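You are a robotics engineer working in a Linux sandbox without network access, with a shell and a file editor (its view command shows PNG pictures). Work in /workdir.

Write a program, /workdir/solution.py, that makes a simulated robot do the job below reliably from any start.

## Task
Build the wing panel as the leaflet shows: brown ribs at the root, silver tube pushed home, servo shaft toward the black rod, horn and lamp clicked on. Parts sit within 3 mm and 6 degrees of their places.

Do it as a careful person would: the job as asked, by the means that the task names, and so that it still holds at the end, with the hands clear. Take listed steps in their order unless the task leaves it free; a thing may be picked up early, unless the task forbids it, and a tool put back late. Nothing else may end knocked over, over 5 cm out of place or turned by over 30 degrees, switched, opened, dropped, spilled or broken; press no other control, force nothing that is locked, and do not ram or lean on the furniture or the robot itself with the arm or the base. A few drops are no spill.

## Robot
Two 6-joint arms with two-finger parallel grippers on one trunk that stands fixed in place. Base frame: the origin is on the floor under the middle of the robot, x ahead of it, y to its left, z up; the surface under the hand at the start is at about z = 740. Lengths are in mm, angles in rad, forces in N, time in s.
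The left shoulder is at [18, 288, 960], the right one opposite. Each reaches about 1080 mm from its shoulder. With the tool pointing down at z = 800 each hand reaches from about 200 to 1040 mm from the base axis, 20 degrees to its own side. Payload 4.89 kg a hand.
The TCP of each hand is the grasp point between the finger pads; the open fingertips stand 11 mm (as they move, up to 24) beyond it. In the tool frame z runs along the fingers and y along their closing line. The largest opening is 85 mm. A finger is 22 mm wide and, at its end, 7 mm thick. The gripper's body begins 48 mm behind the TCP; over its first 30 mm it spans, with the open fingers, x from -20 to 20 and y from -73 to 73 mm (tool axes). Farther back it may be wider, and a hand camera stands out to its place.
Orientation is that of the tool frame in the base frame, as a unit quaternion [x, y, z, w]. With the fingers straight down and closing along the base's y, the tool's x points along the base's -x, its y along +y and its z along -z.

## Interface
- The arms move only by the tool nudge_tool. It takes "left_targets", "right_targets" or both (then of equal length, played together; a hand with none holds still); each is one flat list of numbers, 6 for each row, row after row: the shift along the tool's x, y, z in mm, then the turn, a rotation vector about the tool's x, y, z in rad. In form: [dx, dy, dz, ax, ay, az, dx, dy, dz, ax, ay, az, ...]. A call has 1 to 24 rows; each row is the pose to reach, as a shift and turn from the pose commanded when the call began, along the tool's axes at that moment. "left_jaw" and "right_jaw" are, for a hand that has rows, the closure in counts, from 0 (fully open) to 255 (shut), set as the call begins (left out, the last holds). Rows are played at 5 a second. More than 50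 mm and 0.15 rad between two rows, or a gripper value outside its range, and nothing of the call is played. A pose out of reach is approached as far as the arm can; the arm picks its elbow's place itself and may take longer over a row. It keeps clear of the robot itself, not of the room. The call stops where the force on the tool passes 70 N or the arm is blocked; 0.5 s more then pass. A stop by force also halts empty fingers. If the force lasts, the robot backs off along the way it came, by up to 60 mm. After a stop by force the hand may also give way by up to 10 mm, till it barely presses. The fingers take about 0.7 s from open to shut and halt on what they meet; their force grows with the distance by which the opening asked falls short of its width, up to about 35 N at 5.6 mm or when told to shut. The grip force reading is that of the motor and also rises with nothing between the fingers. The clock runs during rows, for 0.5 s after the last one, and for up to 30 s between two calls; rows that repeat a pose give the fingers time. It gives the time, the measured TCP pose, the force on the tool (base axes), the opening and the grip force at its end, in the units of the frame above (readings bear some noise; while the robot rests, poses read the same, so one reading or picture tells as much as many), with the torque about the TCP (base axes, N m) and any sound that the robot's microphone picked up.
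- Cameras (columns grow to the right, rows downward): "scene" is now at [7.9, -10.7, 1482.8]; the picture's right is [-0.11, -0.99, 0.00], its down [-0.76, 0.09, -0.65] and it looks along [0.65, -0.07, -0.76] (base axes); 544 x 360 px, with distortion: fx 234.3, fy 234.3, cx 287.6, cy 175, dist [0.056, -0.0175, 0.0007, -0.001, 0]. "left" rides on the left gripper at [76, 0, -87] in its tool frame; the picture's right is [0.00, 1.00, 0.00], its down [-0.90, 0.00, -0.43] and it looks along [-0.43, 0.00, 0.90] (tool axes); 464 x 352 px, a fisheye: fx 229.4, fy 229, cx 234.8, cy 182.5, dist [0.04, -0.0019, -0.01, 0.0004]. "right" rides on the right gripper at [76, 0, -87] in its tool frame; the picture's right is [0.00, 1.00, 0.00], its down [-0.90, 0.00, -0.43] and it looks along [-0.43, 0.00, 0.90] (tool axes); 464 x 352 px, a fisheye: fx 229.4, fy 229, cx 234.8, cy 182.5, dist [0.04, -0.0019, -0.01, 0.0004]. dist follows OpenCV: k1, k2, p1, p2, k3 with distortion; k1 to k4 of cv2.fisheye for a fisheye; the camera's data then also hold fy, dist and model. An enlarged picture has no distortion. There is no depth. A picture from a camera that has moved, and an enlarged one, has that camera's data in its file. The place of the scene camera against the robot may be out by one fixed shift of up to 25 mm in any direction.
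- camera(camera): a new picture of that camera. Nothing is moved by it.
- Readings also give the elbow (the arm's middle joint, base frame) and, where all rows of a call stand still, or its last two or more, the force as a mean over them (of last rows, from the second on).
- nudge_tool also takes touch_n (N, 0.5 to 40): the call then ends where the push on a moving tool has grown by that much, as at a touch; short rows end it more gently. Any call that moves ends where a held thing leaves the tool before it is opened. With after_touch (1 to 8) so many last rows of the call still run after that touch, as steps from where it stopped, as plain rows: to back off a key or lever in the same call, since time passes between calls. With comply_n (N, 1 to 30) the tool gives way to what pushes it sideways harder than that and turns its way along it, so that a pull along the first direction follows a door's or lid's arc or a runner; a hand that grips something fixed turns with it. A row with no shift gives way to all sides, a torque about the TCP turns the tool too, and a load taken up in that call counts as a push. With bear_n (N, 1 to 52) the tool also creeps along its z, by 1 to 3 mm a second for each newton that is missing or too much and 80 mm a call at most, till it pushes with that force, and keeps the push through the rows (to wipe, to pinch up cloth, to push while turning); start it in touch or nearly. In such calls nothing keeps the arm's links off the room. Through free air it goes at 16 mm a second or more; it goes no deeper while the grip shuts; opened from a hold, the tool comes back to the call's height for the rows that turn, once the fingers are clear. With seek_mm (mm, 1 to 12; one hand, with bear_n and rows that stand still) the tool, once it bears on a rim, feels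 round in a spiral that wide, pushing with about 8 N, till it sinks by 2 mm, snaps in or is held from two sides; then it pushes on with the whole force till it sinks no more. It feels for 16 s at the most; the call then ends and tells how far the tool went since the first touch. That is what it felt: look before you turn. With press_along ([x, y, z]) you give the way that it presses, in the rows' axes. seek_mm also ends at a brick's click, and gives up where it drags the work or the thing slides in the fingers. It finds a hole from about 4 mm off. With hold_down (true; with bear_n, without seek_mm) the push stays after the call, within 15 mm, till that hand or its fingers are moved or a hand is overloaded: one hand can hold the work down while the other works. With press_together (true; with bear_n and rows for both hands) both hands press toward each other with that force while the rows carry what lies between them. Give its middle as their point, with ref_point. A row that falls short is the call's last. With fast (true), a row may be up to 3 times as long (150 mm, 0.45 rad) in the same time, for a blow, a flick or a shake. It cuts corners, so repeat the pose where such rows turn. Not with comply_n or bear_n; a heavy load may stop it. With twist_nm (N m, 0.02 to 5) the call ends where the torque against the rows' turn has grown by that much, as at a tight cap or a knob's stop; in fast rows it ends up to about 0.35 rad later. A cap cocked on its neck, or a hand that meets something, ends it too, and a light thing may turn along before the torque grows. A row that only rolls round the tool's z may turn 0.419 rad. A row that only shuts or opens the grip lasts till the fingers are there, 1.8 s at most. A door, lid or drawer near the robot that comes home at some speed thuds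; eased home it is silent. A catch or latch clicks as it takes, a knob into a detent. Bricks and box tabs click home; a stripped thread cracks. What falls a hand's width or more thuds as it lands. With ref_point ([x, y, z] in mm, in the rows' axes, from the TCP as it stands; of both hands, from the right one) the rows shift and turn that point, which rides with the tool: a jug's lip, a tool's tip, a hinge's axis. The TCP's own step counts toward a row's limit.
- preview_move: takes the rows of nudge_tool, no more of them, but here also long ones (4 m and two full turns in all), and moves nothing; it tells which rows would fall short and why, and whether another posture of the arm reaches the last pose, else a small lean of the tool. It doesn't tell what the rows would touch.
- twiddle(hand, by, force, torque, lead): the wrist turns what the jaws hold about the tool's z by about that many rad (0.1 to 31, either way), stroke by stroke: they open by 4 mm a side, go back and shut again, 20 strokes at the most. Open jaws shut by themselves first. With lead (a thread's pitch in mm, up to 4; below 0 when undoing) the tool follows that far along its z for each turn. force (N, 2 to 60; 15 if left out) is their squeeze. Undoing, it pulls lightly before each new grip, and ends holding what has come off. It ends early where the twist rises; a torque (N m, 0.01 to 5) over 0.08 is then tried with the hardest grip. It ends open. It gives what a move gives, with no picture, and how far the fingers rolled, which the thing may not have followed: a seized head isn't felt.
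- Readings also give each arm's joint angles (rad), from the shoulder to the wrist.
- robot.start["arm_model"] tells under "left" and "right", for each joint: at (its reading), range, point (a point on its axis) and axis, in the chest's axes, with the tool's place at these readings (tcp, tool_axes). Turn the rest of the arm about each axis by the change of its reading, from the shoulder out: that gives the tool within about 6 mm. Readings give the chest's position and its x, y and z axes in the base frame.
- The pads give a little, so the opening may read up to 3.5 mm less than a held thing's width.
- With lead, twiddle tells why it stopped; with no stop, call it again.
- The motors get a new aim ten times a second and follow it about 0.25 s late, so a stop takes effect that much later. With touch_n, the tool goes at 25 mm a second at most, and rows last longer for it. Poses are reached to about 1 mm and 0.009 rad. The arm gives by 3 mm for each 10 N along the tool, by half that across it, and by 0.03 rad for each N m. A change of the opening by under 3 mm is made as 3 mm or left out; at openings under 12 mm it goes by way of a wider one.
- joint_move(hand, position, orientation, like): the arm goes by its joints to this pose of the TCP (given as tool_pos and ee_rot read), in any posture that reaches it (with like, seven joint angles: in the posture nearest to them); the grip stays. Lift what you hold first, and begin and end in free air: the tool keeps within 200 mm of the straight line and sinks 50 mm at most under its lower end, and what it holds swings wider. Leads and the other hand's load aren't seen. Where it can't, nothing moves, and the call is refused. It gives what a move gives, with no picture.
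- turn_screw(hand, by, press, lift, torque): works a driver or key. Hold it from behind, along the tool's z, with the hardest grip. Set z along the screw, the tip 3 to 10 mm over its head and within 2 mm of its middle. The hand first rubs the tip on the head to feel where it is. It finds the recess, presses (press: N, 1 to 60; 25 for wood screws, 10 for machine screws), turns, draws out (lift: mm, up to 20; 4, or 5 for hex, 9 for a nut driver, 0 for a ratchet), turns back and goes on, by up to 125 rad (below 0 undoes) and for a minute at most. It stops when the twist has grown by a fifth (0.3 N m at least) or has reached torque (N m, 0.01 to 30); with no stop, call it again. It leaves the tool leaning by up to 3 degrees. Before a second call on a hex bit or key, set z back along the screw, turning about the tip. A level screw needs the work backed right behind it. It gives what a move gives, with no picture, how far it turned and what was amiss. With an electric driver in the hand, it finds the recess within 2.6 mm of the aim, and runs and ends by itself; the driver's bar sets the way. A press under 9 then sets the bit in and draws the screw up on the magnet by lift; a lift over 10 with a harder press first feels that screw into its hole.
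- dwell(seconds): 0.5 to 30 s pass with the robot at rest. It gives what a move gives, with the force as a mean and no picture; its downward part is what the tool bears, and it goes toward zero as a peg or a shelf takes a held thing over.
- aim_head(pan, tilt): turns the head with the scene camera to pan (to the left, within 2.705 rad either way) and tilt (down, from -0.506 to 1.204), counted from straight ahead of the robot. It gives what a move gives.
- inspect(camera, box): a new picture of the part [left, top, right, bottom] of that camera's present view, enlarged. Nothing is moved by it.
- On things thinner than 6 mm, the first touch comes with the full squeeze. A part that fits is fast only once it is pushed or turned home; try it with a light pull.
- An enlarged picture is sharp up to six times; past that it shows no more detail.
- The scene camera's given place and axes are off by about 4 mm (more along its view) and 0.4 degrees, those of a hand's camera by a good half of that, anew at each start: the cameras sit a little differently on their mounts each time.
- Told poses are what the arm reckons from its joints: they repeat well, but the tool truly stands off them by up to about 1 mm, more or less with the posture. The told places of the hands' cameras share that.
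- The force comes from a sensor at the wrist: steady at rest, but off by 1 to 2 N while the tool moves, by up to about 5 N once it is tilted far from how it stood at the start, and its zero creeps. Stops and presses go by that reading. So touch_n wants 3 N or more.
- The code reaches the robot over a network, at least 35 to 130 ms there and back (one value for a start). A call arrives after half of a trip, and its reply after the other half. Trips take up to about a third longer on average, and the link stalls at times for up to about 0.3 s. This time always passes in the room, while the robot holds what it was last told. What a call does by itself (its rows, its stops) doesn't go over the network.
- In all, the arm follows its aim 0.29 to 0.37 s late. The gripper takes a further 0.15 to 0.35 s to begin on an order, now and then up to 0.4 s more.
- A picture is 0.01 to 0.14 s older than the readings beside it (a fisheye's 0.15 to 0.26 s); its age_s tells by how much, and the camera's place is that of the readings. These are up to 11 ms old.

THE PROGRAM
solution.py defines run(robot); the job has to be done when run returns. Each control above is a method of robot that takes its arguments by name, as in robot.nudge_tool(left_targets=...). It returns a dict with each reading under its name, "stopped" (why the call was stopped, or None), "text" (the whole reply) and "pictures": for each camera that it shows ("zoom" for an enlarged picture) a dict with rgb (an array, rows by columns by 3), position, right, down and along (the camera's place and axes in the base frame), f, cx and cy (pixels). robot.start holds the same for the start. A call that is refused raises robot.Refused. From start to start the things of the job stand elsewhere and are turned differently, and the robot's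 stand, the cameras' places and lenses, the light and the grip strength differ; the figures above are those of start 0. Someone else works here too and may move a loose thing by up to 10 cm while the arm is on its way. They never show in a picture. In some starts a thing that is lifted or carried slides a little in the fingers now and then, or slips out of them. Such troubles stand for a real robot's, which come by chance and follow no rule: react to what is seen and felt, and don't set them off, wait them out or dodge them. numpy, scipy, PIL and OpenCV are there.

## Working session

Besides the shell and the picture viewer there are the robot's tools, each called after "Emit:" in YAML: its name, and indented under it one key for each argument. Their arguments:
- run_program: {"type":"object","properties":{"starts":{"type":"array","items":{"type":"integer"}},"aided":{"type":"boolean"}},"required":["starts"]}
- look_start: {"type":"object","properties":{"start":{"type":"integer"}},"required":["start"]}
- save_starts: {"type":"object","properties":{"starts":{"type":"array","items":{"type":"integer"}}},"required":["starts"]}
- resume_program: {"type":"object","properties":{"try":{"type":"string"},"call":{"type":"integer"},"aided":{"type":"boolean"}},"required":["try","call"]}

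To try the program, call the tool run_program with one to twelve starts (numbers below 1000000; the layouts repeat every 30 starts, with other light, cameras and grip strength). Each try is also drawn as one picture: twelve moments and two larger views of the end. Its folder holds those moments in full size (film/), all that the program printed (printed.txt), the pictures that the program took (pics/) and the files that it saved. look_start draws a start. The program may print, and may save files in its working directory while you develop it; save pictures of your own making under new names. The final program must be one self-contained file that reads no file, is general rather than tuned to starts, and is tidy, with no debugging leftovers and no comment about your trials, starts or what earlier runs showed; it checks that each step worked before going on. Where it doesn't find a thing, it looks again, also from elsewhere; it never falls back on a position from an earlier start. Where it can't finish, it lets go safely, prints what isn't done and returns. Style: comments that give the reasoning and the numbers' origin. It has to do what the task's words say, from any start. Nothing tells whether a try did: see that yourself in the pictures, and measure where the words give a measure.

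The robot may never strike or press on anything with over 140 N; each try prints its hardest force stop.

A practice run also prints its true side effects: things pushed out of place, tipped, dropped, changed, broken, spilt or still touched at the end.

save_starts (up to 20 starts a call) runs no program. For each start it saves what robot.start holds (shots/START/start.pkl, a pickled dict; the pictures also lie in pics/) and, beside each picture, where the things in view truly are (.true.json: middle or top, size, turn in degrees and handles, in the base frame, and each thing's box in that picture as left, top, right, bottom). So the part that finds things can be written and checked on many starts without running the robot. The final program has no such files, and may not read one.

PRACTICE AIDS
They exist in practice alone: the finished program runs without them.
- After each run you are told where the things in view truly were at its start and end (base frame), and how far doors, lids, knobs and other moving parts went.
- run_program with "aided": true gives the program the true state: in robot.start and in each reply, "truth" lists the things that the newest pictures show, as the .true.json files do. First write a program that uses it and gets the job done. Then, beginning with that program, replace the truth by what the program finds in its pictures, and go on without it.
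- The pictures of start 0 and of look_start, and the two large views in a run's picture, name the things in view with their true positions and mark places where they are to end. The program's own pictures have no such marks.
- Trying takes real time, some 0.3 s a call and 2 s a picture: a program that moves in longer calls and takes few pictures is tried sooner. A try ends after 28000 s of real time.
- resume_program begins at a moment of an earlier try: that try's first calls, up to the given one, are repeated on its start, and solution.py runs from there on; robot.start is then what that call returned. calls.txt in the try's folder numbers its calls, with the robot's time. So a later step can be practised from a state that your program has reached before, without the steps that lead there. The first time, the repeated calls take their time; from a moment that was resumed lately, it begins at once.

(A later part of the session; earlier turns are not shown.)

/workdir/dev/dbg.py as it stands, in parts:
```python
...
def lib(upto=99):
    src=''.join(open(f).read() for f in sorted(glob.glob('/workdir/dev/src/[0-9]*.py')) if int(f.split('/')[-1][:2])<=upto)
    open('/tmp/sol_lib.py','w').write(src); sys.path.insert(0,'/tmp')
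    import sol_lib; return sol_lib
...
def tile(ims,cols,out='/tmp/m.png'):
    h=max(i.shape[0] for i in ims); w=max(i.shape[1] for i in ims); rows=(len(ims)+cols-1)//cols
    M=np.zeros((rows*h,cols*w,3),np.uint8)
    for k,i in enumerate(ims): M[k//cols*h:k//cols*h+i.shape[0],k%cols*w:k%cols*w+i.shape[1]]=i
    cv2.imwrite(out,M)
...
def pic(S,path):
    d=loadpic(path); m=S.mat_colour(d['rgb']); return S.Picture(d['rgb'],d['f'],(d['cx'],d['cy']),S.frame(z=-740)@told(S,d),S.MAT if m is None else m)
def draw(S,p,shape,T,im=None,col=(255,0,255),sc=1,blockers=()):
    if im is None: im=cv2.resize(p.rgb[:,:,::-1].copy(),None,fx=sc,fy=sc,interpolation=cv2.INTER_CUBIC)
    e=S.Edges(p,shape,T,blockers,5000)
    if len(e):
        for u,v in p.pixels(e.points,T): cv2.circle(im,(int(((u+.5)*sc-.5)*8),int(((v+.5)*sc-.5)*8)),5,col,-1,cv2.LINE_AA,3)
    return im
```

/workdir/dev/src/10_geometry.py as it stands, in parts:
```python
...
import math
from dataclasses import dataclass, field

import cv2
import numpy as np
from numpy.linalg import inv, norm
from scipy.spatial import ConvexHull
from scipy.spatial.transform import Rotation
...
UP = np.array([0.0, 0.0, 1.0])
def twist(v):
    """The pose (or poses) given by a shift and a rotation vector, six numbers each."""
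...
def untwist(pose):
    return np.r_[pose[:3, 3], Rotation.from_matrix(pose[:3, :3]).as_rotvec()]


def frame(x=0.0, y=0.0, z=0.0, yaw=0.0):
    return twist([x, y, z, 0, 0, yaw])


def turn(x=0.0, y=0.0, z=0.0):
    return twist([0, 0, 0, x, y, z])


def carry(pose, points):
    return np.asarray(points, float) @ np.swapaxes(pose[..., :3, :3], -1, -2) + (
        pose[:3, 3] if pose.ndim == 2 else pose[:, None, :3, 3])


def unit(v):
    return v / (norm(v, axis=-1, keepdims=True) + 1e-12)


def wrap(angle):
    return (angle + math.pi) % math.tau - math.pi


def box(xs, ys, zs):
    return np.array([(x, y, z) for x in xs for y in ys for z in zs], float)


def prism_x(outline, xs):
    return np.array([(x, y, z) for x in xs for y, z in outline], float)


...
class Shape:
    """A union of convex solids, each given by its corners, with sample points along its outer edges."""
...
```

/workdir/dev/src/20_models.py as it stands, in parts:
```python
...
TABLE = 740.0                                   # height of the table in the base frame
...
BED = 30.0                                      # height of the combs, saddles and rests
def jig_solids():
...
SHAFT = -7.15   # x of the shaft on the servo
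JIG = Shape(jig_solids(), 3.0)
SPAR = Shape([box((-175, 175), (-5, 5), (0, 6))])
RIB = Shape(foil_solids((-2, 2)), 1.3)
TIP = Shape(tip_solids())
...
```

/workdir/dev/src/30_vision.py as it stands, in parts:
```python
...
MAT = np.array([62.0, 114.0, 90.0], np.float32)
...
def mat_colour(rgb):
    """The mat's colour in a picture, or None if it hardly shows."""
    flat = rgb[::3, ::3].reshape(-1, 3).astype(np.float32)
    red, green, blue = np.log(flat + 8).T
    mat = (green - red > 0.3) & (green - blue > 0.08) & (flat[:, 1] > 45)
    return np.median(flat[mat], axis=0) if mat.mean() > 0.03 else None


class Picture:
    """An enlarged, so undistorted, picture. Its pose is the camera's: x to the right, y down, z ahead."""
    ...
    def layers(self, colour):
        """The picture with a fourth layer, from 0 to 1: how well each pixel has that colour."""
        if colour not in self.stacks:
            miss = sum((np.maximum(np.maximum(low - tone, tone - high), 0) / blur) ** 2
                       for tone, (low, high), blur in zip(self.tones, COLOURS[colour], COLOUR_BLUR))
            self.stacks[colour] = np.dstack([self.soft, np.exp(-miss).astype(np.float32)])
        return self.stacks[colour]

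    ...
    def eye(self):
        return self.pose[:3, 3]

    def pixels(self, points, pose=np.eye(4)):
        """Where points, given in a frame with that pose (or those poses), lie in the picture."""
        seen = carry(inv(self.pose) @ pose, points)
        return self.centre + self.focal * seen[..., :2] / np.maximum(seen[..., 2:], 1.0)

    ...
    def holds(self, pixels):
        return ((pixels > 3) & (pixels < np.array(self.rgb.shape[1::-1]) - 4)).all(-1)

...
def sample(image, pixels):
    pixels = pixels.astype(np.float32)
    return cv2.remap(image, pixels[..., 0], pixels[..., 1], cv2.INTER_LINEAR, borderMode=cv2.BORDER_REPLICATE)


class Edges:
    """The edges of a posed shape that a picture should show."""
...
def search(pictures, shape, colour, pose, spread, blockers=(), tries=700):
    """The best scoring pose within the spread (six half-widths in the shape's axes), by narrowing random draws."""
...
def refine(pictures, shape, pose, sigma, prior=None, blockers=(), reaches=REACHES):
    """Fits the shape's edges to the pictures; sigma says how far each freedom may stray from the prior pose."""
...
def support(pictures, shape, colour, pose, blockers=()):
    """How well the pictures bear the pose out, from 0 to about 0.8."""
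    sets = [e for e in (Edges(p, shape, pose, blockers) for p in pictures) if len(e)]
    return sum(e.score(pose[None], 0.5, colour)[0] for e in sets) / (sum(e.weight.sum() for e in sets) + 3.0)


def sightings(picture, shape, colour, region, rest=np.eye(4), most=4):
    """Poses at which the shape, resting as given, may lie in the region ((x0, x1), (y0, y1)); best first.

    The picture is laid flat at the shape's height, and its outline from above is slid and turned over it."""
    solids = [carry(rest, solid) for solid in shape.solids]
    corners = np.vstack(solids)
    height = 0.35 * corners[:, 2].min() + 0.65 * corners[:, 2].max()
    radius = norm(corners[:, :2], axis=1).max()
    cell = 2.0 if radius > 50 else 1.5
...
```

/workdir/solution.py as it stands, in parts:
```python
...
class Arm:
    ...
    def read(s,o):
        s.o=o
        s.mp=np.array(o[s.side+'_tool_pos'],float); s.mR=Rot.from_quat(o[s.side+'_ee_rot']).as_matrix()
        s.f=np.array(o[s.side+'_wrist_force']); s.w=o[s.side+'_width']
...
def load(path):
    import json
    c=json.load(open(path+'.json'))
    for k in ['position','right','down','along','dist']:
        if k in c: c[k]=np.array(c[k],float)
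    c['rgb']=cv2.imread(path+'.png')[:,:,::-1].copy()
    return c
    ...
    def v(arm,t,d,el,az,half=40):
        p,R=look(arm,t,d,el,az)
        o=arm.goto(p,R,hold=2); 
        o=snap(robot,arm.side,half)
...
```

```bash
cd /workdir; python - <<'E'
p='dev/src/30_vision.py'; s=open(p).read()
i=s.index('def sightings')
s=s[:i]+'''def sightings(picture, shape, colour, region, rest=np.eye(4), most=4, swing=None):
    """Poses at which the shape, resting as given, may lie in the region ((x0, x1), (y0, y1)); best first.

    The picture is laid flat at the shape's height, and the shape's outline from above is slid and turned over it.
    Long outlines look the same after half a turn, so they are turned by no more than that."""
    rest = frame(*-carry(rest, shape.middle)[:2]) @ rest
    solids = [carry(rest, solid) for solid in shape.solids]
    corners = np.vstack(solids)
    height = 0.35 * corners[:, 2].min() + 0.65 * corners[:, 2].max()
    radius = norm(corners[:, :2], axis=1).max()
    cell = 2.5 if radius > 50 else 1.5
    swing = swing or (math.pi / 2 if radius > 25 else math.pi)
    xs, ys = (np.arange(low - radius, high + radius, cell) for low, high in region)
    at = picture.pixels(np.dstack([*np.meshgrid(xs, ys), np.full((len(ys), len(xs)), height)]))
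    flat = sample(picture.layers(colour), at)[..., 3] * picture.holds(at)
    half = int(radius / cell) + 5
    best, best_yaw = np.zeros_like(flat), np.zeros_like(flat)
    for yaw in np.arange(-swing, swing, min(0.3, 4.5 / radius)):
        mask = np.zeros((2 * half + 1,) * 2, np.uint8)
        for solid in solids:
            outline = (carry(frame(yaw=yaw), solid)[:, :2] / cell + half) * 16
            cv2.fillConvexPoly(mask, cv2.convexHull(outline.astype(np.int32)), 1, cv2.LINE_4, 4)
        ring = cv2.dilate(mask, np.ones((7, 7))) - cv2.dilate(mask, np.ones((3, 3)))
        fit = cv2.filter2D(flat, -1, (mask / mask.sum() - ring / ring.sum()).astype(np.float32),
                           borderType=cv2.BORDER_CONSTANT)
        best_yaw[fit > best] = yaw
        best = np.maximum(best, fit)
    poses = []
    while len(poses) < most and best.max() > 0.12:
        row, column = np.unravel_index(best.argmax(), best.shape)
        place = frame(xs[column], ys[row], 0, best_yaw[row, column])
        poses.append(place @ rest)
        taken = cv2.convexHull(((carry(place, corners)[:, :2] - (xs[0], ys[0])) / cell).astype(np.int32))
        cv2.fillConvexPoly(best, taken, 0)
        cv2.polylines(best, [taken], True, 0, 7)
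    return poses
'''
open(p,'w').write(s)
p='dev/src/20_models.py'; s=open(p).read()
s=s.replace('''JIG = Shape(jig_solids(), 3.0)
''','''JIG = Shape(jig_solids(), 3.0)
COMBS = Shape(JIG.solids[1:], 3.0)   # the jig's blue parts
''')
open(p,'w').write(s)
p='dev/src/10_geometry.py'; s=open(p).read()
s=s.replace('''from scipy.spatial import ConvexHull''','''from scipy.optimize import least_squares
from scipy.spatial import ConvexHull''').replace("from dataclasses import dataclass, field\n","from dataclasses import dataclass, field\nfrom functools import lru_cache\n")
open(p,'w').write(s)
E
cat > dev/src/40_robot.py <<'E'


# ------------------------------------------------------------------------------------------------- robot

DOWN = np.diag([-1.0, 1.0, -1.0, 1.0])      # fingers down, closing along y, camera toward the robot
FINGERTIP = 24.0                            # how far nearly shut fingers reach beyond the TCP
JAW_WIDTHS = ((0, 255), (8.8, 230), (15, 210), (25.2, 180), (38.8, 140), (58.4, 80), (85.2, 0))   # (mm, counts)
ROW_SHIFT, ROW_TURN, ROWS = 45.0, 0.135, 24     # a little under the limits of a row, and the rows of a call


class Trouble(Exception):
    """A step didn't work out."""


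class Link:
    """The robot, with its latest readings."""

    def __init__(self, robot):
        self.robot, self.reply = robot, robot.start

    def call(self, control, **arguments):
        try:
            reply = getattr(self.robot, control)(**arguments)
        except self.robot.Refused as refusal:
            raise Trouble(f'{control} was refused: {refusal}') from refusal
        self.reply = {**self.reply, **reply}
        return reply


def camera_pose(data):
    pose = frame(*data['position'])
    pose[:3, :3] = Rotation.from_matrix(np.c_[data['right'], data['down'], data['along']]).as_matrix()
    return pose


class Camera:
    """A camera that gives enlarged pictures, posed in the jig's frame."""

    def __init__(self, link, name):
        self.link, self.name = link, name
        self.data = link.robot.start['pictures'][name]
        self.size = np.array(np.shape(self.data['rgb'])[1::-1])
        self.jig = frame(z=TABLE)       # the jig in the base frame, as it appears to this camera
        self.mount = np.eye(4)          # how the camera truly sits against its told pose
        self.mat = MAT

    def raw_pixels(self, slopes):
        """Where rays with these slopes (x/z, y/z) lie in the distorted picture; the leading terms will do."""
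        radius, k = norm(slopes, axis=1, keepdims=True) + 1e-9, self.data['dist']
        angle = np.arctan(radius) if self.data['model'] == 'fisheye' else np.minimum(radius, 1.4)
        bent = angle * (1 + k[0] * angle ** 2 + k[1] * angle ** 4)
        return (self.data['cx'], self.data['cy']) + self.data['f'] * slopes / radius * bent

    def enlarge(self, slopes, aspect):
        """An enlarged picture that takes in those rays, as far as the camera sees them."""
        at = self.raw_pixels(slopes).clip(0, self.size)
        shape = np.array([aspect, 1.0])
        # Past six times, an enlarged picture shows no more.
        size = np.clip((np.ptp(at, axis=0) / shape).max(), self.size[0] / 6 / aspect + 1, self.size[1] - 2) * shape
        corner = ((at.min(0) + at.max(0) - size) / 2).clip(0, self.size - size - 1)
        reply = self.link.call('inspect', camera=self.name, box=[int(v) for v in (*corner, *(corner + size))])
        return reply['pictures']['zoom']

    def picture(self, rgb, focal, centre, told):
        mat = mat_colour(rgb)
        self.mat = self.mat if mat is None else mat
        picture = Picture(rgb, focal, centre, inv(self.jig) @ told @ self.mount, self.mat)
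        picture.told = told
        return picture

    def slopes(self, points, told):
        seen = carry(inv(inv(self.jig) @ told @ self.mount), points)
        return seen[:, :2] / np.maximum(seen[:, 2:], 1.0)

    def shoot(self, points, told, aspect):
        zoom = self.enlarge(self.slopes(points, told), aspect)
        return self.picture(np.asarray(zoom['rgb']), zoom['f'], (zoom['cx'], zoom['cy']), camera_pose(zoom))


class Head(Camera):
    TILE = np.array([0.56, 0.36])   # slopes spanned by one tile of a panorama: about a pixel per mm on the table

    def __init__(self, link):
        super().__init__(link, 'scene')
        self.told = camera_pose(self.data)

    def aim(self, point):
        x, y, z = carry(self.jig, point) - self.told[:3, 3]
        self.link.call('aim_head', pan=math.atan2(y, x), tilt=math.atan2(-z, math.hypot(x, y)))
        self.told = camera_pose(self.link.call('camera', camera=self.name)['pictures'][self.name])

    def look(self, points):
        return self.shoot(points, self.told, self.size[0] / self.size[1])

    def panorama(self, points):
        """One sharp picture of a wide area. Its tiles share eye and axes, so they join by scale and shift alone."""
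        slopes = self.slopes(points, self.told)
        low, span = slopes.min(0), np.ptp(slopes, axis=0)
        counts = np.ceil(span / (0.94 * self.TILE)).astype(int)
        focal = self.size[0] / self.TILE[0]
        size = (span * focal).astype(int)
        total, weights = np.zeros((size[1], size[0], 3), np.float32), np.zeros((size[1], size[0], 1), np.float32)
        for cell in np.ndindex(*counts):
            middle = low + (np.array(cell) + 0.5) * span / counts
            zoom = self.enlarge(middle + 0.53 * span / counts * [(-1, -1), (-1, 1), (1, -1), (1, 1)],
                                self.size[0] / self.size[1])
            rgb, scale = np.asarray(zoom['rgb'], np.float32), focal / zoom['f']
            placing = np.c_[scale * np.eye(2), -low * focal - scale * np.array([zoom['cx'], zoom['cy']])]
            weight = cv2.warpAffine(np.pad(np.ones(np.array(rgb.shape[:2]) - 4), 2), placing, size)[..., None]
            total += weight * cv2.warpAffine(rgb, placing, size, flags=cv2.INTER_CUBIC)
            weights += weight
        rgb = (total / np.maximum(weights, 1e-6)).clip(0, 255).astype(np.uint8)
        return self.picture(rgb, focal, -low * focal, camera_pose(zoom))


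@lru_cache(None)
def gripper(width):
    """The gripper at that opening, in the tool's frame: pads, their links, knuckles, body and camera."""
    half = width / 2
    tip = FINGERTIP + 0.2 - 57 + math.sqrt(57 ** 2 - (half - 6.3) ** 2)     # the fingers swing on 57 mm links
    solids = [box((-38, 38), (-42, 42), (-150, -70)), box((38, 98), (-24, 24), (-125, -72))]
    for side in (1, -1):
        link = ((half + 7.5, tip - 6), (half + 16.5, tip - 16), (half + 20, tip - 40), (half + 7.5, tip - 40))
        knuckle = ((half + 2, tip - 38), (half + 24, tip - 38), (max(half + 31, 58), -62), (max(half + 31, 58), -78),
                   (8, -78))
        solids += [box((-11, 11), (half * side, (half + 7.5) * side), (tip - 38, tip)),
                   prism_x(np.array(link) * (side, 1), (-8, 8)), prism_x(np.array(knuckle) * (side, 1), (-20, 20))]
    return Shape(solids, 4.0)


def swing_and_yaw(tool):
    """Splits the tool's orientation into its lean from upright (a level rotation vector) and its yaw."""
    axis = np.cross(-UP, tool[:3, 2])
    swing = unit(axis) * math.atan2(norm(axis), -tool[2, 2])
    upright = turn(*-swing) @ tool @ DOWN
    return swing, math.atan2(upright[1, 0], upright[0, 0])


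class Arm(Camera):
    """An arm with its gripper and camera. Its poses are the TCP's, in the jig's frame."""

    def __init__(self, link, name):
        super().__init__(link, name)
        self.side = 1 if name == 'left' else -1
        self.camera_in_tool = inv(self.told) @ camera_pose(self.data)
        # The arm waits high and to its own side, out of the head's view and the other arm's way.
        self.parking = frame(480, 620 * self.side, 1080, 0.3 * self.side) @ DOWN

    def reading(self, name):
        return self.link.reply[f'{self.name}_{name}']

    @property
    def told(self):
        pose = frame(*self.reading('tool_pos'))
        pose[:3, :3] = Rotation.from_quat(self.reading('ee_rot')).as_matrix()
        return pose

    @property
    def tool(self):
        return inv(self.jig) @ self.told

    @property
    def width(self):
        return self.reading('width')

    @property
    def body(self):
        """The gripper as something that blocks a view."""
        return gripper(round(max(self.width, 0))), self.tool, 0.8

    def posture(self, tool):
        """How many mm of reach are to spare at that pose, and the heading of the arm's plane.

        From the arm's model: the shoulder's axes cross at (60, 420, 960), the wrist is 242 mm behind the TCP and
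        133 mm beside the arm's plane, a 100 mm link leads to it, and the two long links span 817 mm."""
        pose = self.jig @ tool
        wrist = pose[:3, 3] - 242 * pose[:3, 2] - (60, 420 * self.side, 960)
        heading = math.atan2(wrist[1], wrist[0]) + self.side * math.asin(133 / max(norm(wrist[:2]), 133))
        ahead = np.array([math.cos(heading), math.sin(heading), 0])
        end = wrist - 100 * unit(np.cross(pose[:3, 2], np.cross(UP, ahead)))
        return 817 - math.hypot(end @ ahead, end[2]), heading

    def roll(self, tool):
        """The last joint's angle at that pose, near enough."""
        return wrap(swing_and_yaw(self.jig @ tool)[1] - self.posture(tool)[1])

    def reaches(self, tool):
        return self.posture(tool)[0] > 6 and abs(self.roll(tool)) < 2.8

    def path(self, start, goal, step=ROW_SHIFT):
        """Poses a row apart on the straight way, turning the way round that the last joint allows."""
        ends = []
        for pose in (start, goal):
            swing, yaw = swing_and_yaw(pose)
            heading = self.posture(pose)[1]
            ends.append(np.r_[pose[:3, 3], swing, heading + wrap(yaw - heading)])
        change = ends[1] - ends[0]
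        count = max(1, math.ceil(max(norm(change[:3]) / step, (norm(change[3:6]) + abs(change[6])) / ROW_TURN)))
        return [twist(v[:6]) @ frame(yaw=v[6]) @ DOWN for v in np.linspace(*ends, count + 1)[1:]]

    def play(self, poses, opening=None, **options):
        """One call. Its rows count from the measured pose, so that whatever the arm lags is made up for."""
        here = inv(self.tool)
        options[f'{self.name}_targets'] = [float(v) for pose in poses for v in untwist(here @ pose)]
        if opening is not None:
            options[f'{self.name}_jaw'] = int(np.interp(opening, *zip(*JAW_WIDTHS)))
        return self.link.call('nudge_tool', **options)

    def move(self, goal, opening=None, step=ROW_SHIFT):
        """Goes through free air to the goal and comes to rest there."""
        poses = self.path(self.tool, goal, step) + [goal]
        for first in range(0, len(poses), ROWS - 2):
            stopped = self.play(poses[first:first + ROWS - 2], opening)['stopped']
            if stopped:
                raise Trouble(f'the {self.name} arm was stopped: {stopped}')
        if norm((self.tool - goal)[:3, 3]) > 12:
            raise Trouble(f'the {self.name} arm fell short')

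    def park(self):
        self.move(inv(self.jig) @ self.parking)

    def look(self, points):
        picture = self.shoot(points, self.told @ self.camera_in_tool, 1.0)
        picture.blockers.append(self.body)
        return picture
E
cat > dev/src/50_job.py <<'E'


# --------------------------------------------------------------------------------------------------- job

WORK_AREA = ((-330, 320), (-800, 480))      # where the kit may lie, round the jig
FREE = 1e3                                  # a sigma that leaves a freedom to the pictures


def around(shape, pose, margin):
    """The corners of a box round the posed shape, to aim a camera at."""
    return carry(pose, box(*zip(shape.corners.min(0) - margin, shape.corners.max(0) + margin)))


class Bench:
    def __init__(self, robot):
        self.link = Link(robot)
        self.head = Head(self.link)
        self.arms = self.left, self.right = Arm(self.link, 'left'), Arm(self.link, 'right')

    def find_jig(self):
        """Finds the jig with the head and makes it the frame of all places."""
        for arm in self.arms:
            arm.park()
        for y in (0, 350, -350):
            self.head.aim((700, y, 0))
            region = ((400, 1000), (y - 450, y + 450))
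            wide = self.head.look(box(*region, (0,)))
            for guess in sightings(wide, COMBS, 'blue', region, most=2, swing=0.5):
                near = self.head.look(around(JIG, guess, 30))
                pose = self.fit_jig(near, guess, 30)
                if pose is not None:
                    for camera in (self.head, *self.arms):
                        camera.jig = camera.jig @ pose
                    return
        raise Trouble('the jig was not found')

    @staticmethod
    def fit_jig(picture, guess, doubt):
        """The jig's pose in a picture that shows most of it, if it is within the doubt of the guess."""
        x, y, _ = carry(guess, COMBS.middle)
        region = ((x - doubt, x + doubt), (y - doubt, y + doubt))
        for pose in sightings(picture, COMBS, 'blue', region, frame(yaw=untwist(guess)[5]), 1, 0.08):
            pose = search([picture], COMBS, 'blue', pose, (15, 15, 25, 0, 0, 0.03))
            pose = refine([picture], JIG, pose, (FREE, FREE, FREE, 0.002, 0.002, FREE), reaches=(4, 2, 1, 1))
            if support([picture], COMBS, 'blue', pose) > 0.35:
                return pose
        return None

    def calibrate(self, arm):
        """Finds how the camera sits on the gripper and where this arm reckons the jig to be.

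        Turning and leaning the hand between the views tells the two apart."""
        y = -170 + 100 * arm.side
        arm.move(frame(40, y, 250) @ DOWN, 20)
        pose = self.fit_jig(arm.look(around(JIG, np.eye(4), 40)), np.eye(4), 45)
        if pose is None:
            raise Trouble(f'the {arm.name} hand does not see the jig')
        arm.jig = arm.jig @ pose
        views = []
        for yaw, lean in ((-1.3, 0.1), (0, -0.35), (0, 0.3), (1.3, 0.1)):
            tool = frame(20, y, 125, yaw) @ DOWN @ turn(y=lean) @ frame(x=-45)
            while not arm.reaches(tool):
                tool = frame(-10, 10 * arm.side) @ tool
            arm.move(tool)
            picture = arm.look(box((-45, 125), (y - 85, y + 85), (BED,)))
            pose = search([picture], COMBS, 'blue', np.eye(4), (9, 9, 6, 0, 0, 0.012))
            pose = refine([picture], JIG, pose, (5, 5, 5, 0.01, 0.01, 0.01), reaches=(2, 1, 0.5, 0.5))
            if support([picture], COMBS, 'blue', pose) > 0.3:
                views.append((picture, Edges(picture, JIG, pose, most=60).points, pose))
        if len(views) < 3:
            raise Trouble(f'the {arm.name} hand does not see the jig')

        def misfit(v):
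            errors = [v / (20, 20, 20, 0.002, 0.002, 0.02, 3, 3, 3, 0.005, 0.005, 0.005)]
            for picture, points, pose in views:
                expected = picture.pose @ inv(twist(v[6:])) @ inv(picture.pose) @ twist(v[:6])
                error = (picture.pixels(points, expected) - picture.pixels(points, pose))
                errors.append((error / picture.scale(points)[:, None]).ravel() / 0.3)
            return np.concatenate(errors)

        solution = least_squares(misfit, np.zeros(12), x_scale=[1, 1, 1, 0.003, 0.003, 0.003] * 2).x
        arm.jig, arm.mount = arm.jig @ twist(solution[:6]), twist(solution[6:])
        return solution, np.std(misfit(solution)[12:]) * 0.3, len(views)
E
cat > /tmp/run_survey.py <<'E'

import pickle
np.set_printoptions(precision=2,suppress=True,linewidth=170)
def keep(name,p):
    pickle.dump(dict(png=cv2.imencode('.png',p.rgb)[1],focal=p.focal,centre=p.centre,pose=p.pose,told=p.told),open(name+'.pkl','wb'))
def run(robot):
    b=Bench(robot); b.find_jig()
    print('head',untwist(b.head.jig)*[1,1,1,57.3,57.3,57.3])
    b.head.aim((-20,-160,0))
    p=b.head.panorama(box(*WORK_AREA,(0,))); keep('pano',p)
    for arm in b.arms:
        sol,err,n=b.calibrate(arm)
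        print(arm.name,untwist(arm.jig)*[1,1,1,57.3,57.3,57.3],'mount',sol[6:]*[1,1,1,57.3,57.3,57.3],round(err,2),n)
        arm.park()
    pickle.dump([a.jig for a in b.arms],open('jigs.pkl','wb'))
E
cat dev/src/[0-9]*.py /tmp/run_survey.py > solution.py; python -c "import solution"; python - <<'E'
import pickle
s=pickle.load(open('/workdir/shots/6/start.pkl','rb')); print(s.keys()); print({k:(v if k!='rgb' else v.shape) for k,v in s['pictures']['left'].items()})
E
```

```text
dict_keys(['stopped', 'text', 'clock', 'left_tool_pos', 'left_ee_rot', 'left_wrist_force', 'left_moment', 'left_width', 'left_gripper_force', 'left_joint angles', 'left_elbow', 'right_tool_pos', 'right_ee_rot', 'right_wrist_force', 'right_moment', 'right_width', 'right_gripper_force', 'right_joint angles', 'right_elbow', 'chest position', 'chest axes', 'head pan, tilt', 'pictures', 'arm_model'])
{'position': array([ 581.7,  329.4, 1171.1]), 'right': array([1.e-03, 1.e+00, 8.e-04]), 'down': array([ 0.9023, -0.0013,  0.4311]), 'along': array([ 4.311e-01,  3.000e-04, -9.023e-01]), 'f': 229.4, 'cx': 234.8, 'cy': 182.5, 'fy': 229.0, 'dist': array([ 0.04  , -0.0019, -0.01  ,  0.0004]), 'model': 'fisheye', 'age_s': 0.196, 'rgb': (352, 464, 3)}
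```

Emit:
run_program:
  starts: [12]
  aided: true

```text
start 12: the program crashed; ended at 13 s after 16 calls; force stops 0; side effects: none; picture: runs/011_start12/film.png
truly, at the start (base frame, mm): spruce spar middle [580.0, 79.0, 757.0], turned -87.0 degrees; spruce spar middle [614.0, 81.0, 757.0], turned -87.0 degrees; spruce spar middle [647.0, 83.0, 757.0], turned -87.0 degrees; plywood rib middle [854.0, -291.0, 759.0], turned -86.0 degrees; plywood rib middle [847.0, -201.0, 759.0], turned -86.0 degrees; plywood rib middle [858.0, -351.0, 759.0], turned -86.0 degrees; balsa rib middle [844.0, -172.0, 759.0], turned -86.0 degrees; balsa rib middle [851.0, -261.0, 759.0], turned -86.0 degrees; balsa rib middle [856.0, -321.0, 759.0], turned -86.0 degrees; balsa rib middle [849.0, -231.0, 759.0], turned -86.0 degrees; white wing tip middle [679.0, -232.0, 757.0], turned -10.0 degrees; carbon rod middle [811.0, 450.0, 757.0], turned 10.0 degrees; aluminium joiner tube middle [818.0, 415.0, 758.0], turned 10.0 degrees; trailing edge strip middle [803.0, 493.0, 756.0], turned 10.0 degrees; servo mount middle [726.0, 573.0, 747.0], turned -87.0 degrees; aileron servo middle [605.0, 350.0, 757.0], turned -68.0 degrees
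truly, at the end (base frame, mm): spruce spar middle [580.0, 79.0, 757.0], turned -87.0 degrees; spruce spar middle [614.0, 81.0, 757.0], turned -87.0 degrees; spruce spar middle [647.0, 83.0, 757.0], turned -87.0 degrees; plywood rib middle [854.0, -291.0, 759.0], turned -86.0 degrees; plywood rib middle [847.0, -201.0, 759.0], turned -86.0 degrees; plywood rib middle [858.0, -351.0, 759.0], turned -86.0 degrees; balsa rib middle [844.0, -172.0, 759.0], turned -86.0 degrees; balsa rib middle [851.0, -261.0, 759.0], turned -86.0 degrees; balsa rib middle [856.0, -321.0, 759.0], turned -86.0 degrees; balsa rib middle [849.0, -231.0, 759.0], turned -86.0 degrees; white wing tip middle [679.0, -232.0, 757.0], turned -10.0 degrees; carbon rod middle [811.0, 450.0, 757.0], turned 10.0 degrees; aluminium joiner tube middle [818.0, 415.0, 758.0], turned 10.0 degrees; trailing edge strip middle [803.0, 493.0, 756.0], turned 10.0 degrees; servo mount middle [726.0, 573.0, 747.0], turned -87.0 degrees; aileron servo middle [605.0, 350.0, 757.0], turned -68.0 degrees
head [763.11 239.43 737.3   -0.14   0.17  -0.42]
Traceback (most recent call last):
  File "solution.py", line 756, in run
    sol,err,n=b.calibrate(arm)
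              ~~~~~~~~~~~^^^^^
  File "solution.py", line 718, in calibrate
    raise Trouble(f'the {arm.name} hand does not see the jig')
<run_path>.Trouble: the left hand does not see the jig
```

```bash
cd /workdir; ls runs/011_start12 runs/011_start12/pics | grep -v json | tr '\n' ' '; python - <<'E'
import pickle,cv2,glob,numpy as np
d=pickle.load(open('runs/011_start12/pano.pkl','rb')); im=cv2.imdecode(d['png'],1)[:,:,::-1]; print(im.shape)
f=sorted(glob.glob('runs/011_start12/pics/*zoom.png')); a=[cv2.imread(x) for x in (f[0],f[1],f[-1])]
M=np.zeros((im.shape[0]+464,max(im.shape[1],1560),3),np.uint8); M[:im.shape[0],:im.shape[1]]=im; x=0
for i in a: M[im.shape[0]:im.shape[0]+i.shape[0],x:x+i.shape[1]]=i; x+=i.shape[1]
cv2.imwrite('/tmp/m.png',M)
E
```

```text
runs/011_start12: calls.txt film film.png pano.pkl pics printed.txt solution.py  runs/011_start12/pics: 000_left.png 000_right.png 000_scene.png 005_scene.png 006_zoom.png 007_zoom.png 009_scene.png 010_zoom.png 011_zoom.png 012_zoom.png 013_zoom.png 014_zoom.png 015_zoom.png 017_zoom.png (553, 1484, 3)
```

View /tmp/m.png

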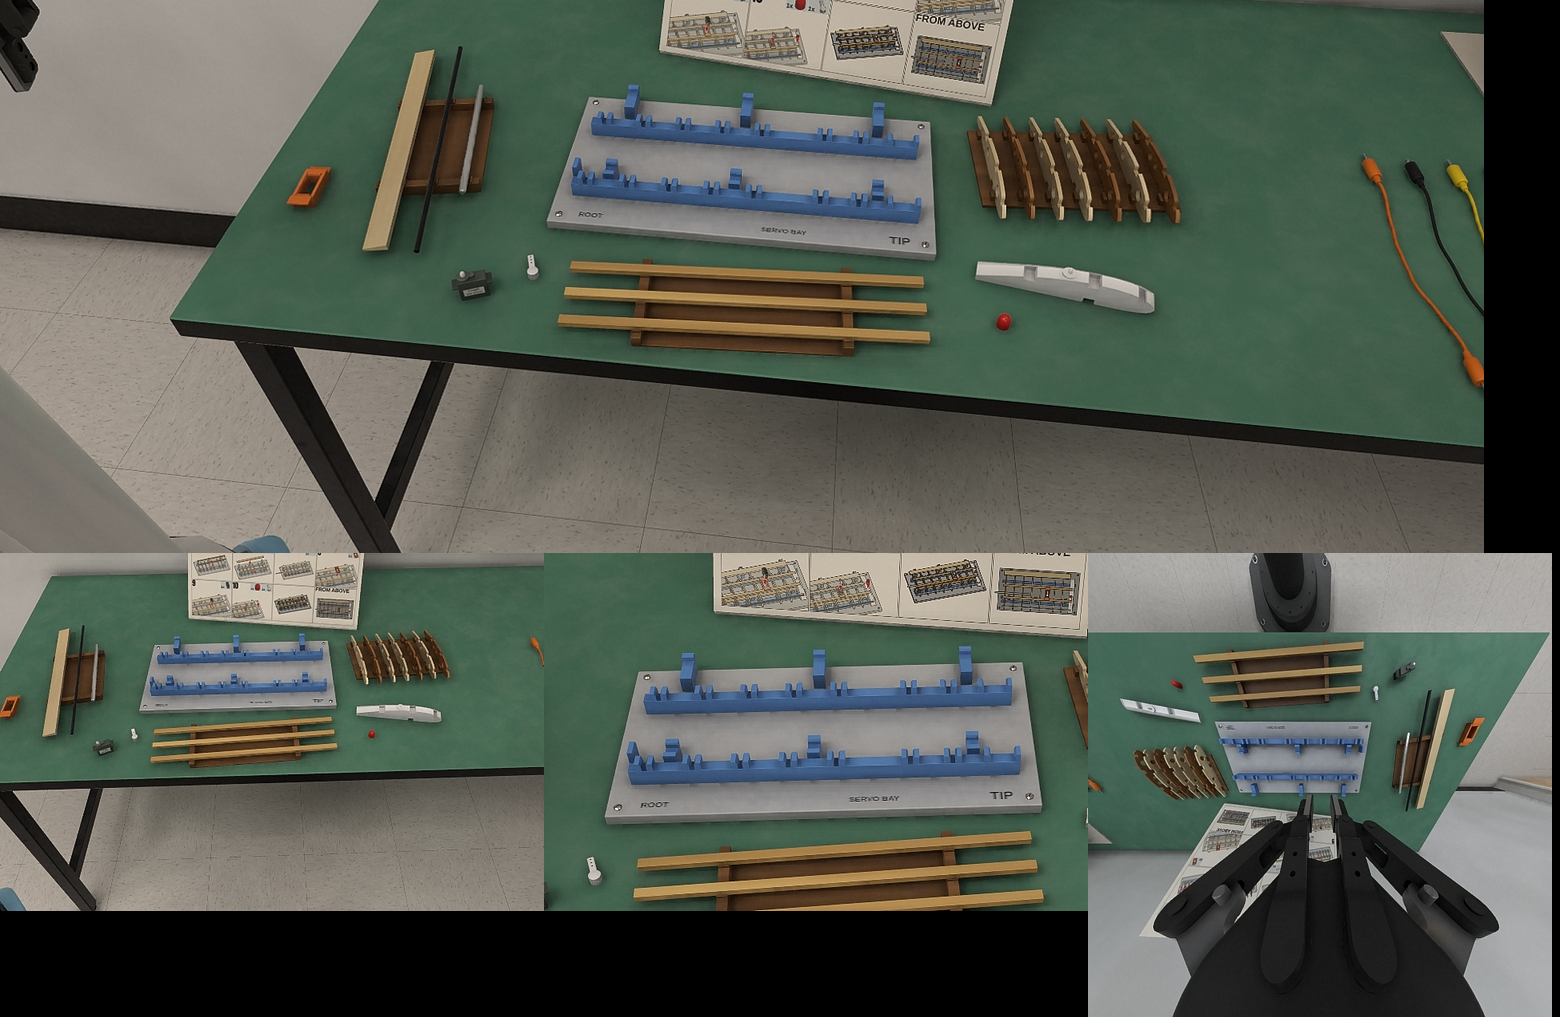

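```bash
cd /workdir; python - <<'E'
p='dev/src/40_robot.py'; s=open(p).read()
s=s.replace('''        # Past six times, an enlarged picture shows no more.
        size = np.clip((np.ptp(at, axis=0) / shape).max(), self.size[0] / 6 / aspect + 1, self.size[1] - 2) * shape
''','''        # Past six times an enlarged picture shows no more, and a very wide one wastes its pixels on the corners.
        size = np.clip((np.ptp(at, axis=0) / shape).max(), self.size[0] / 6 / aspect + 1, 250) * shape
''')
open(p,'w').write(s)
p='dev/src/50_job.py'; s=open(p).read()
s=s.replace("((-330, 320), (-800, 480))","((-290, 320), (-800, 480))").replace("arm.move(frame(40, y, 250) @ DOWN, 20)","arm.move(frame(70, y, 250) @ DOWN, 20)")
open(p,'w').write(s)
E
cat dev/src/[0-9]*.py /tmp/run_survey.py > solution.py
```

```text
(no output)
```

Emit:
run_program:
  starts: [12,0]
  aided: true

```text
start 12: the program crashed; ended at 13 s after 16 calls; force stops 0; side effects: none; picture: runs/012_start12/film.png
truly, at the start (base frame, mm): spruce spar middle [580.0, 79.0, 757.0], turned -87.0 degrees; spruce spar middle [614.0, 81.0, 757.0], turned -87.0 degrees; spruce spar middle [647.0, 83.0, 757.0], turned -87.0 degrees; plywood rib middle [854.0, -291.0, 759.0], turned -86.0 degrees; plywood rib middle [847.0, -201.0, 759.0], turned -86.0 degrees; plywood rib middle [858.0, -351.0, 759.0], turned -86.0 degrees; balsa rib middle [844.0, -172.0, 759.0], turned -86.0 degrees; balsa rib middle [851.0, -261.0, 759.0], turned -86.0 degrees; balsa rib middle [856.0, -321.0, 759.0], turned -86.0 degrees; balsa rib middle [849.0, -231.0, 759.0], turned -86.0 degrees; white wing tip middle [679.0, -232.0, 757.0], turned -10.0 degrees; carbon rod middle [811.0, 450.0, 757.0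], turned 10.0 degrees; aluminium joiner tube middle [818.0, 415.0, 758.0], turned 10.0 degrees; trailing edge strip middle [803.0, 493.0, 756.0], turned 10.0 degrees; servo mount middle [726.0, 573.0, 747.0], turned -87.0 degrees; aileron servo middle [605.0, 350.0, 757.0], turned -68.0 degrees
truly, at the end (base frame, mm): spruce spar middle [580.0, 79.0, 757.0], turned -87.0 degrees; spruce spar middle [614.0, 81.0, 757.0], turned -87.0 degrees; spruce spar middle [647.0, 83.0, 757.0], turned -87.0 degrees; plywood rib middle [854.0, -291.0, 759.0], turned -86.0 degrees; plywood rib middle [847.0, -201.0, 759.0], turned -86.0 degrees; plywood rib middle [858.0, -351.0, 759.0], turned -86.0 degrees; balsa rib middle [844.0, -172.0, 759.0], turned -86.0 degrees; balsa rib middle [851.0, -261.0, 759.0], turned -86.0 degrees; balsa rib middle [856.0, -321.0, 759.0], turned -86.0 degrees; balsa rib middle [849.0, -231.0, 759.0], turned -86.0 degrees; white wing tip middle [679.0, -232.0, 757.0], turned -10.0 degrees; carbon rod middle [811.0, 450.0, 757.0], turned 10.0 degrees; aluminium joiner tube middle [818.0, 415.0, 758.0], turned 10.0 degrees; trailing edge strip middle [803.0, 493.0, 756.0], turned 10.0 degrees; servo mount middle [726.0, 573.0, 747.0], turned -87.0 degrees; aileron servo middle [605.0, 350.0, 757.0], turned -68.0 degrees
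head [763.13 239.44 737.27  -0.14   0.17  -0.42]
Traceback (most recent call last):
  File "solution.py", line 756, in run
    sol,err,n=b.calibrate(arm)
              ~~~~~~~~~~~^^^^^
  File "solution.py", line 718, in calibrate
    raise Trouble(f'the {arm.name} hand does not see the jig')
<run_path>.Trouble: the left hand does not see the jig

start 0: the program crashed; ended at 13 s after 16 calls; force stops 0; side effects: none; picture: runs/012_start0/film.png
truly, at the start (base frame, mm): spruce spar middle [545.0, -56.0, 757.0], turned -89.0 degrees; spruce spar middle [579.0, -56.0, 757.0], turned -89.0 degrees; spruce spar middle [613.0, -55.0, 757.0], turned -89.0 degrees; plywood rib middle [756.0, -426.0, 759.0], turned -93.0 degrees; plywood rib middle [761.0, -336.0, 759.0], turned -93.0 degrees; plywood rib middle [752.0, -486.0, 759.0], turned -93.0 degrees; balsa rib middle [763.0, -306.0, 759.0], turned -93.0 degrees; balsa rib middle [758.0, -396.0, 759.0], turned -93.0 degrees; balsa rib middle [754.0, -456.0, 759.0], turned -93.0 degrees; balsa rib middle [759.0, -366.0, 759.0], turned -93.0 degrees; white wing tip middle [756.0, -569.0, 757.0], turned -76.0 degrees; carbon rod middle [676.0, 358.0, 757.0], turned -3.0 degrees; aluminium joiner tube middle [675.0, 322.0, 758.0], turned -3.0 degrees; trailing edge strip middle [678.0, 401.0, 756.0], turned -3.0 degrees; servo mount middle [988.0, 221.0, 747.0], turned 86.0 degrees; aileron servo middle [784.0, 216.0, 757.0], turned 16.0 degrees
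truly, at the end (base frame, mm): spruce spar middle [545.0, -56.0, 757.0], turned -89.0 degrees; spruce spar middle [579.0, -56.0, 757.0], turned -89.0 degrees; spruce spar middle [613.0, -55.0, 757.0], turned -89.0 degrees; plywood rib middle [756.0, -426.0, 759.0], turned -93.0 degrees; plywood rib middle [761.0, -336.0, 759.0], turned -93.0 degrees; plywood rib middle [752.0, -486.0, 759.0], turned -93.0 degrees; balsa rib middle [763.0, -306.0, 759.0], turned -93.0 degrees; balsa rib middle [758.0, -396.0, 759.0], turned -93.0 degrees; balsa rib middle [754.0, -456.0, 759.0], turned -93.0 degrees; balsa rib middle [759.0, -366.0, 759.0], turned -93.0 degrees; white wing tip middle [756.0, -569.0, 757.0], turned -76.0 degrees; carbon rod middle [676.0, 358.0, 757.0], turned -3.0 degrees; aluminium joiner tube middle [675.0, 322.0, 758.0], turned -3.0 degrees; trailing edge strip middle [678.0, 401.0, 756.0], turned -3.0 degrees; servo mount middle [988.0, 221.0, 747.0], turned 86.0 degrees; aileron servo middle [784.0, 216.0, 757.0], turned 16.0 degrees
head [718.9  102.05 735.85  -0.03   0.31  -0.08]
Traceback (most recent call last):
  File "solution.py", line 756, in run
    sol,err,n=b.calibrate(arm)
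              ~~~~~~~~~~~^^^^^
  File "solution.py", line 718, in calibrate
    raise Trouble(f'the {arm.name} hand does not see the jig')
<run_path>.Trouble: the left hand does not see the jig
```

```bash
cd /workdir; cat > /tmp/t.py <<'E'
import sys,time; sys.path.insert(0,'dev')
from dbg import *
S=lib(); ims=[]
p=pic(S,'runs/012_start0/pics/017_zoom'); print(p.focal,p.centre,p.pose)
g=S.frame(718.9,102,-4.2)
x,y,_=S.carry(g,S.COMBS.middle)
c=S.sightings(p,S.COMBS,'blue',((x-45,x+45),(y-45,y+45)),S.frame(),3,0.08); print([S.untwist(k) for k in c])
ims.append(draw(S,p,S.JIG,c[0]) if c else p.rgb[:,:,::-1]); ims.append(cv2.cvtColor((p.layers('blue')[...,3]*255).astype(np.uint8),cv2.COLOR_GRAY2BGR))
J=S.search([p],S.COMBS,'blue',c[0],(15,15,25,0,0,0.03)); print(S.untwist(J),S.support([p],S.COMBS,'blue',J))
J=S.refine([p],S.JIG,J,(1e3,1e3,1e3,.002,.002,1e3),reaches=(4,2,1,1)); print(S.untwist(J),S.support([p],S.COMBS,'blue',J))
ims.append(draw(S,p,S.JIG,J))
tile(ims,3)
E
python /tmp/t.py
```

```text
271.4 [351.1 362.5] [[ -0.01   0.91   0.43 717.2 ]
 [  1.     0.01  -0.    33.4 ]
 [ -0.01   0.43  -0.91 333.6 ]
 [  0.     0.     0.     1.  ]]
[array([713.31, 114.8 ,   0.  ,   0.  ,   0.  ,   0.01]), array([817.02, 116.06,   0.  ,   0.  ,   0.  ,  -0.01]), array([713.31, -85.2 ,   0.  ,   0.  ,   0.  ,   0.01])]
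[716.18 115.71   0.66   0.     0.    -0.  ] 0.6339683483632206
[715.98 115.68  -0.63  -0.    -0.    -0.  ] 0.625408274328756
```

View /tmp/m.png

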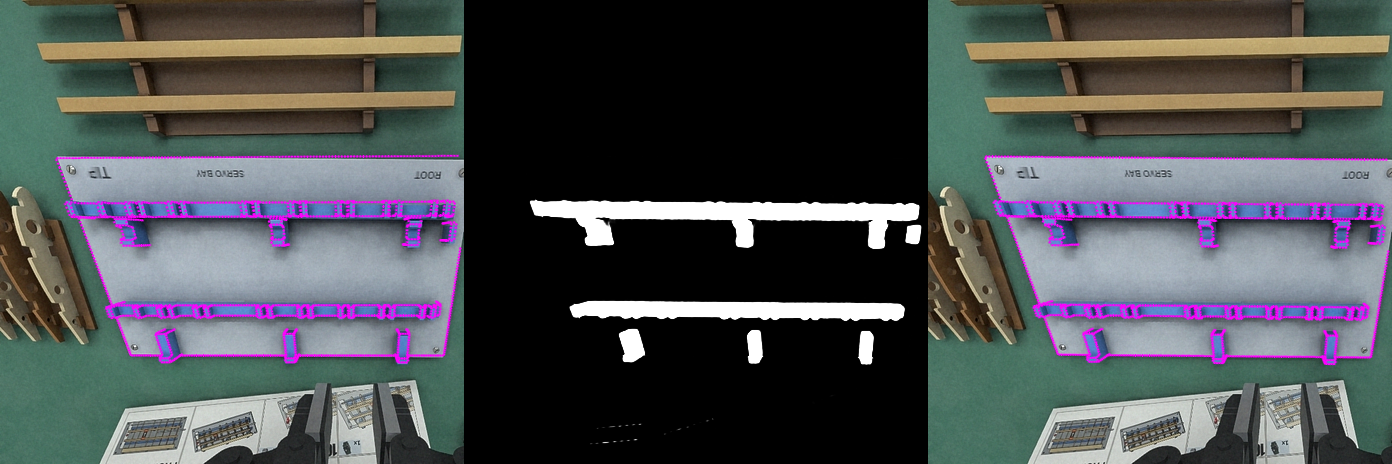

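```bash
cd /workdir; python - <<'E'
p='dev/src/40_robot.py'; s=open(p).read()
s=s.replace('''def gripper(width):
    """The gripper at that opening, in the tool's frame: pads, their links, knuckles, body and camera."""''','''def gripper(width, with_camera=True):
    """The gripper at that opening, in the tool's frame: body, camera, pads, their links and knuckles."""''')
s=s.replace('''(-150, -70)), box((38, 98), (-24, 24), (-125, -72))]''','''(-150, -70))] + [box((38, 98), (-24, 24), (-125, -72))] * with_camera''')
s=s.replace("gripper(round(max(self.width, 0))), self.tool, 0.8","gripper(round(max(self.width, 0)), False), self.tool, 0.8")
open(p,'w').write(s)
p='dev/src/30_vision.py'; s=open(p).read()
s=s.replace('''    poses = []
    while len(poses)''','''    best *= np.outer(abs(ys - np.mean(region[1])) < np.ptp(region[1]) / 2,
                     abs(xs - np.mean(region[0])) < np.ptp(region[0]) / 2)
    poses = []
    while len(poses)''')
open(p,'w').write(s)
E
cat > dev/hooks.py <<'E'


# ---- development only
import pickle as _pk, time as _time
np.set_printoptions(precision=2,suppress=True,linewidth=170)
def _pack(r):
    r=dict(r); r['pictures']={k:{**v,'rgb':cv2.imencode('.png',np.asarray(v['rgb']))[1]} for k,v in r.get('pictures',{}).items()}
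    r.pop('arm_model',None); return r
class _Rec:
    def __init__(s,robot):
        s._r=robot; s.start=robot.start; s.Refused=robot.Refused; s._f=open('rec.pkl','wb'); s.n=0
        _pk.dump(('start',{},_pack(robot.start)),s._f)
    def __getattr__(s,name):
        def f(**k):
            r=getattr(s._r,name)(**k); s.n+=1
            _pk.dump((name,k,_pack(r)),s._f); s._f.flush(); return r
        return f
_run=run
def run(robot):
    _run(robot if getattr(robot,'replay',False) else _Rec(robot))
E
cat >> dev/dbg.py <<'E'
import pickle
def records(folder):
    out=[]; f=open(folder+'/rec.pkl','rb')
    while True:
        try: out.append(pickle.load(f))
        except Exception: return out
def unpack(r):
    r=dict(r); r['pictures']={k:{**v,'rgb':cv2.imdecode(v['rgb'],1)} for k,v in r['pictures'].items()}; return r
class End(BaseException): pass
class Replay:
    replay=True
    class Refused(Exception): pass
    def __init__(s,folder,upto=None):
        s.recs=records(folder); s.start=unpack(s.recs[0][2]); s.n=0; s.upto=upto
    def __getattr__(s,name):
        def f(**k):
            s.n+=1
            if s.n>=len(s.recs) or (s.upto and s.n>s.upto): raise End('end of record')
            if s.recs[s.n][0]!=name: raise End(f'diverged at {s.n}: {name} vs {s.recs[s.n][0]}')
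            return unpack(s.recs[s.n][2])
        return f
E
cat dev/src/[0-9]*.py /tmp/run_survey.py dev/hooks.py > solution.py
```

```text
(no output)
```

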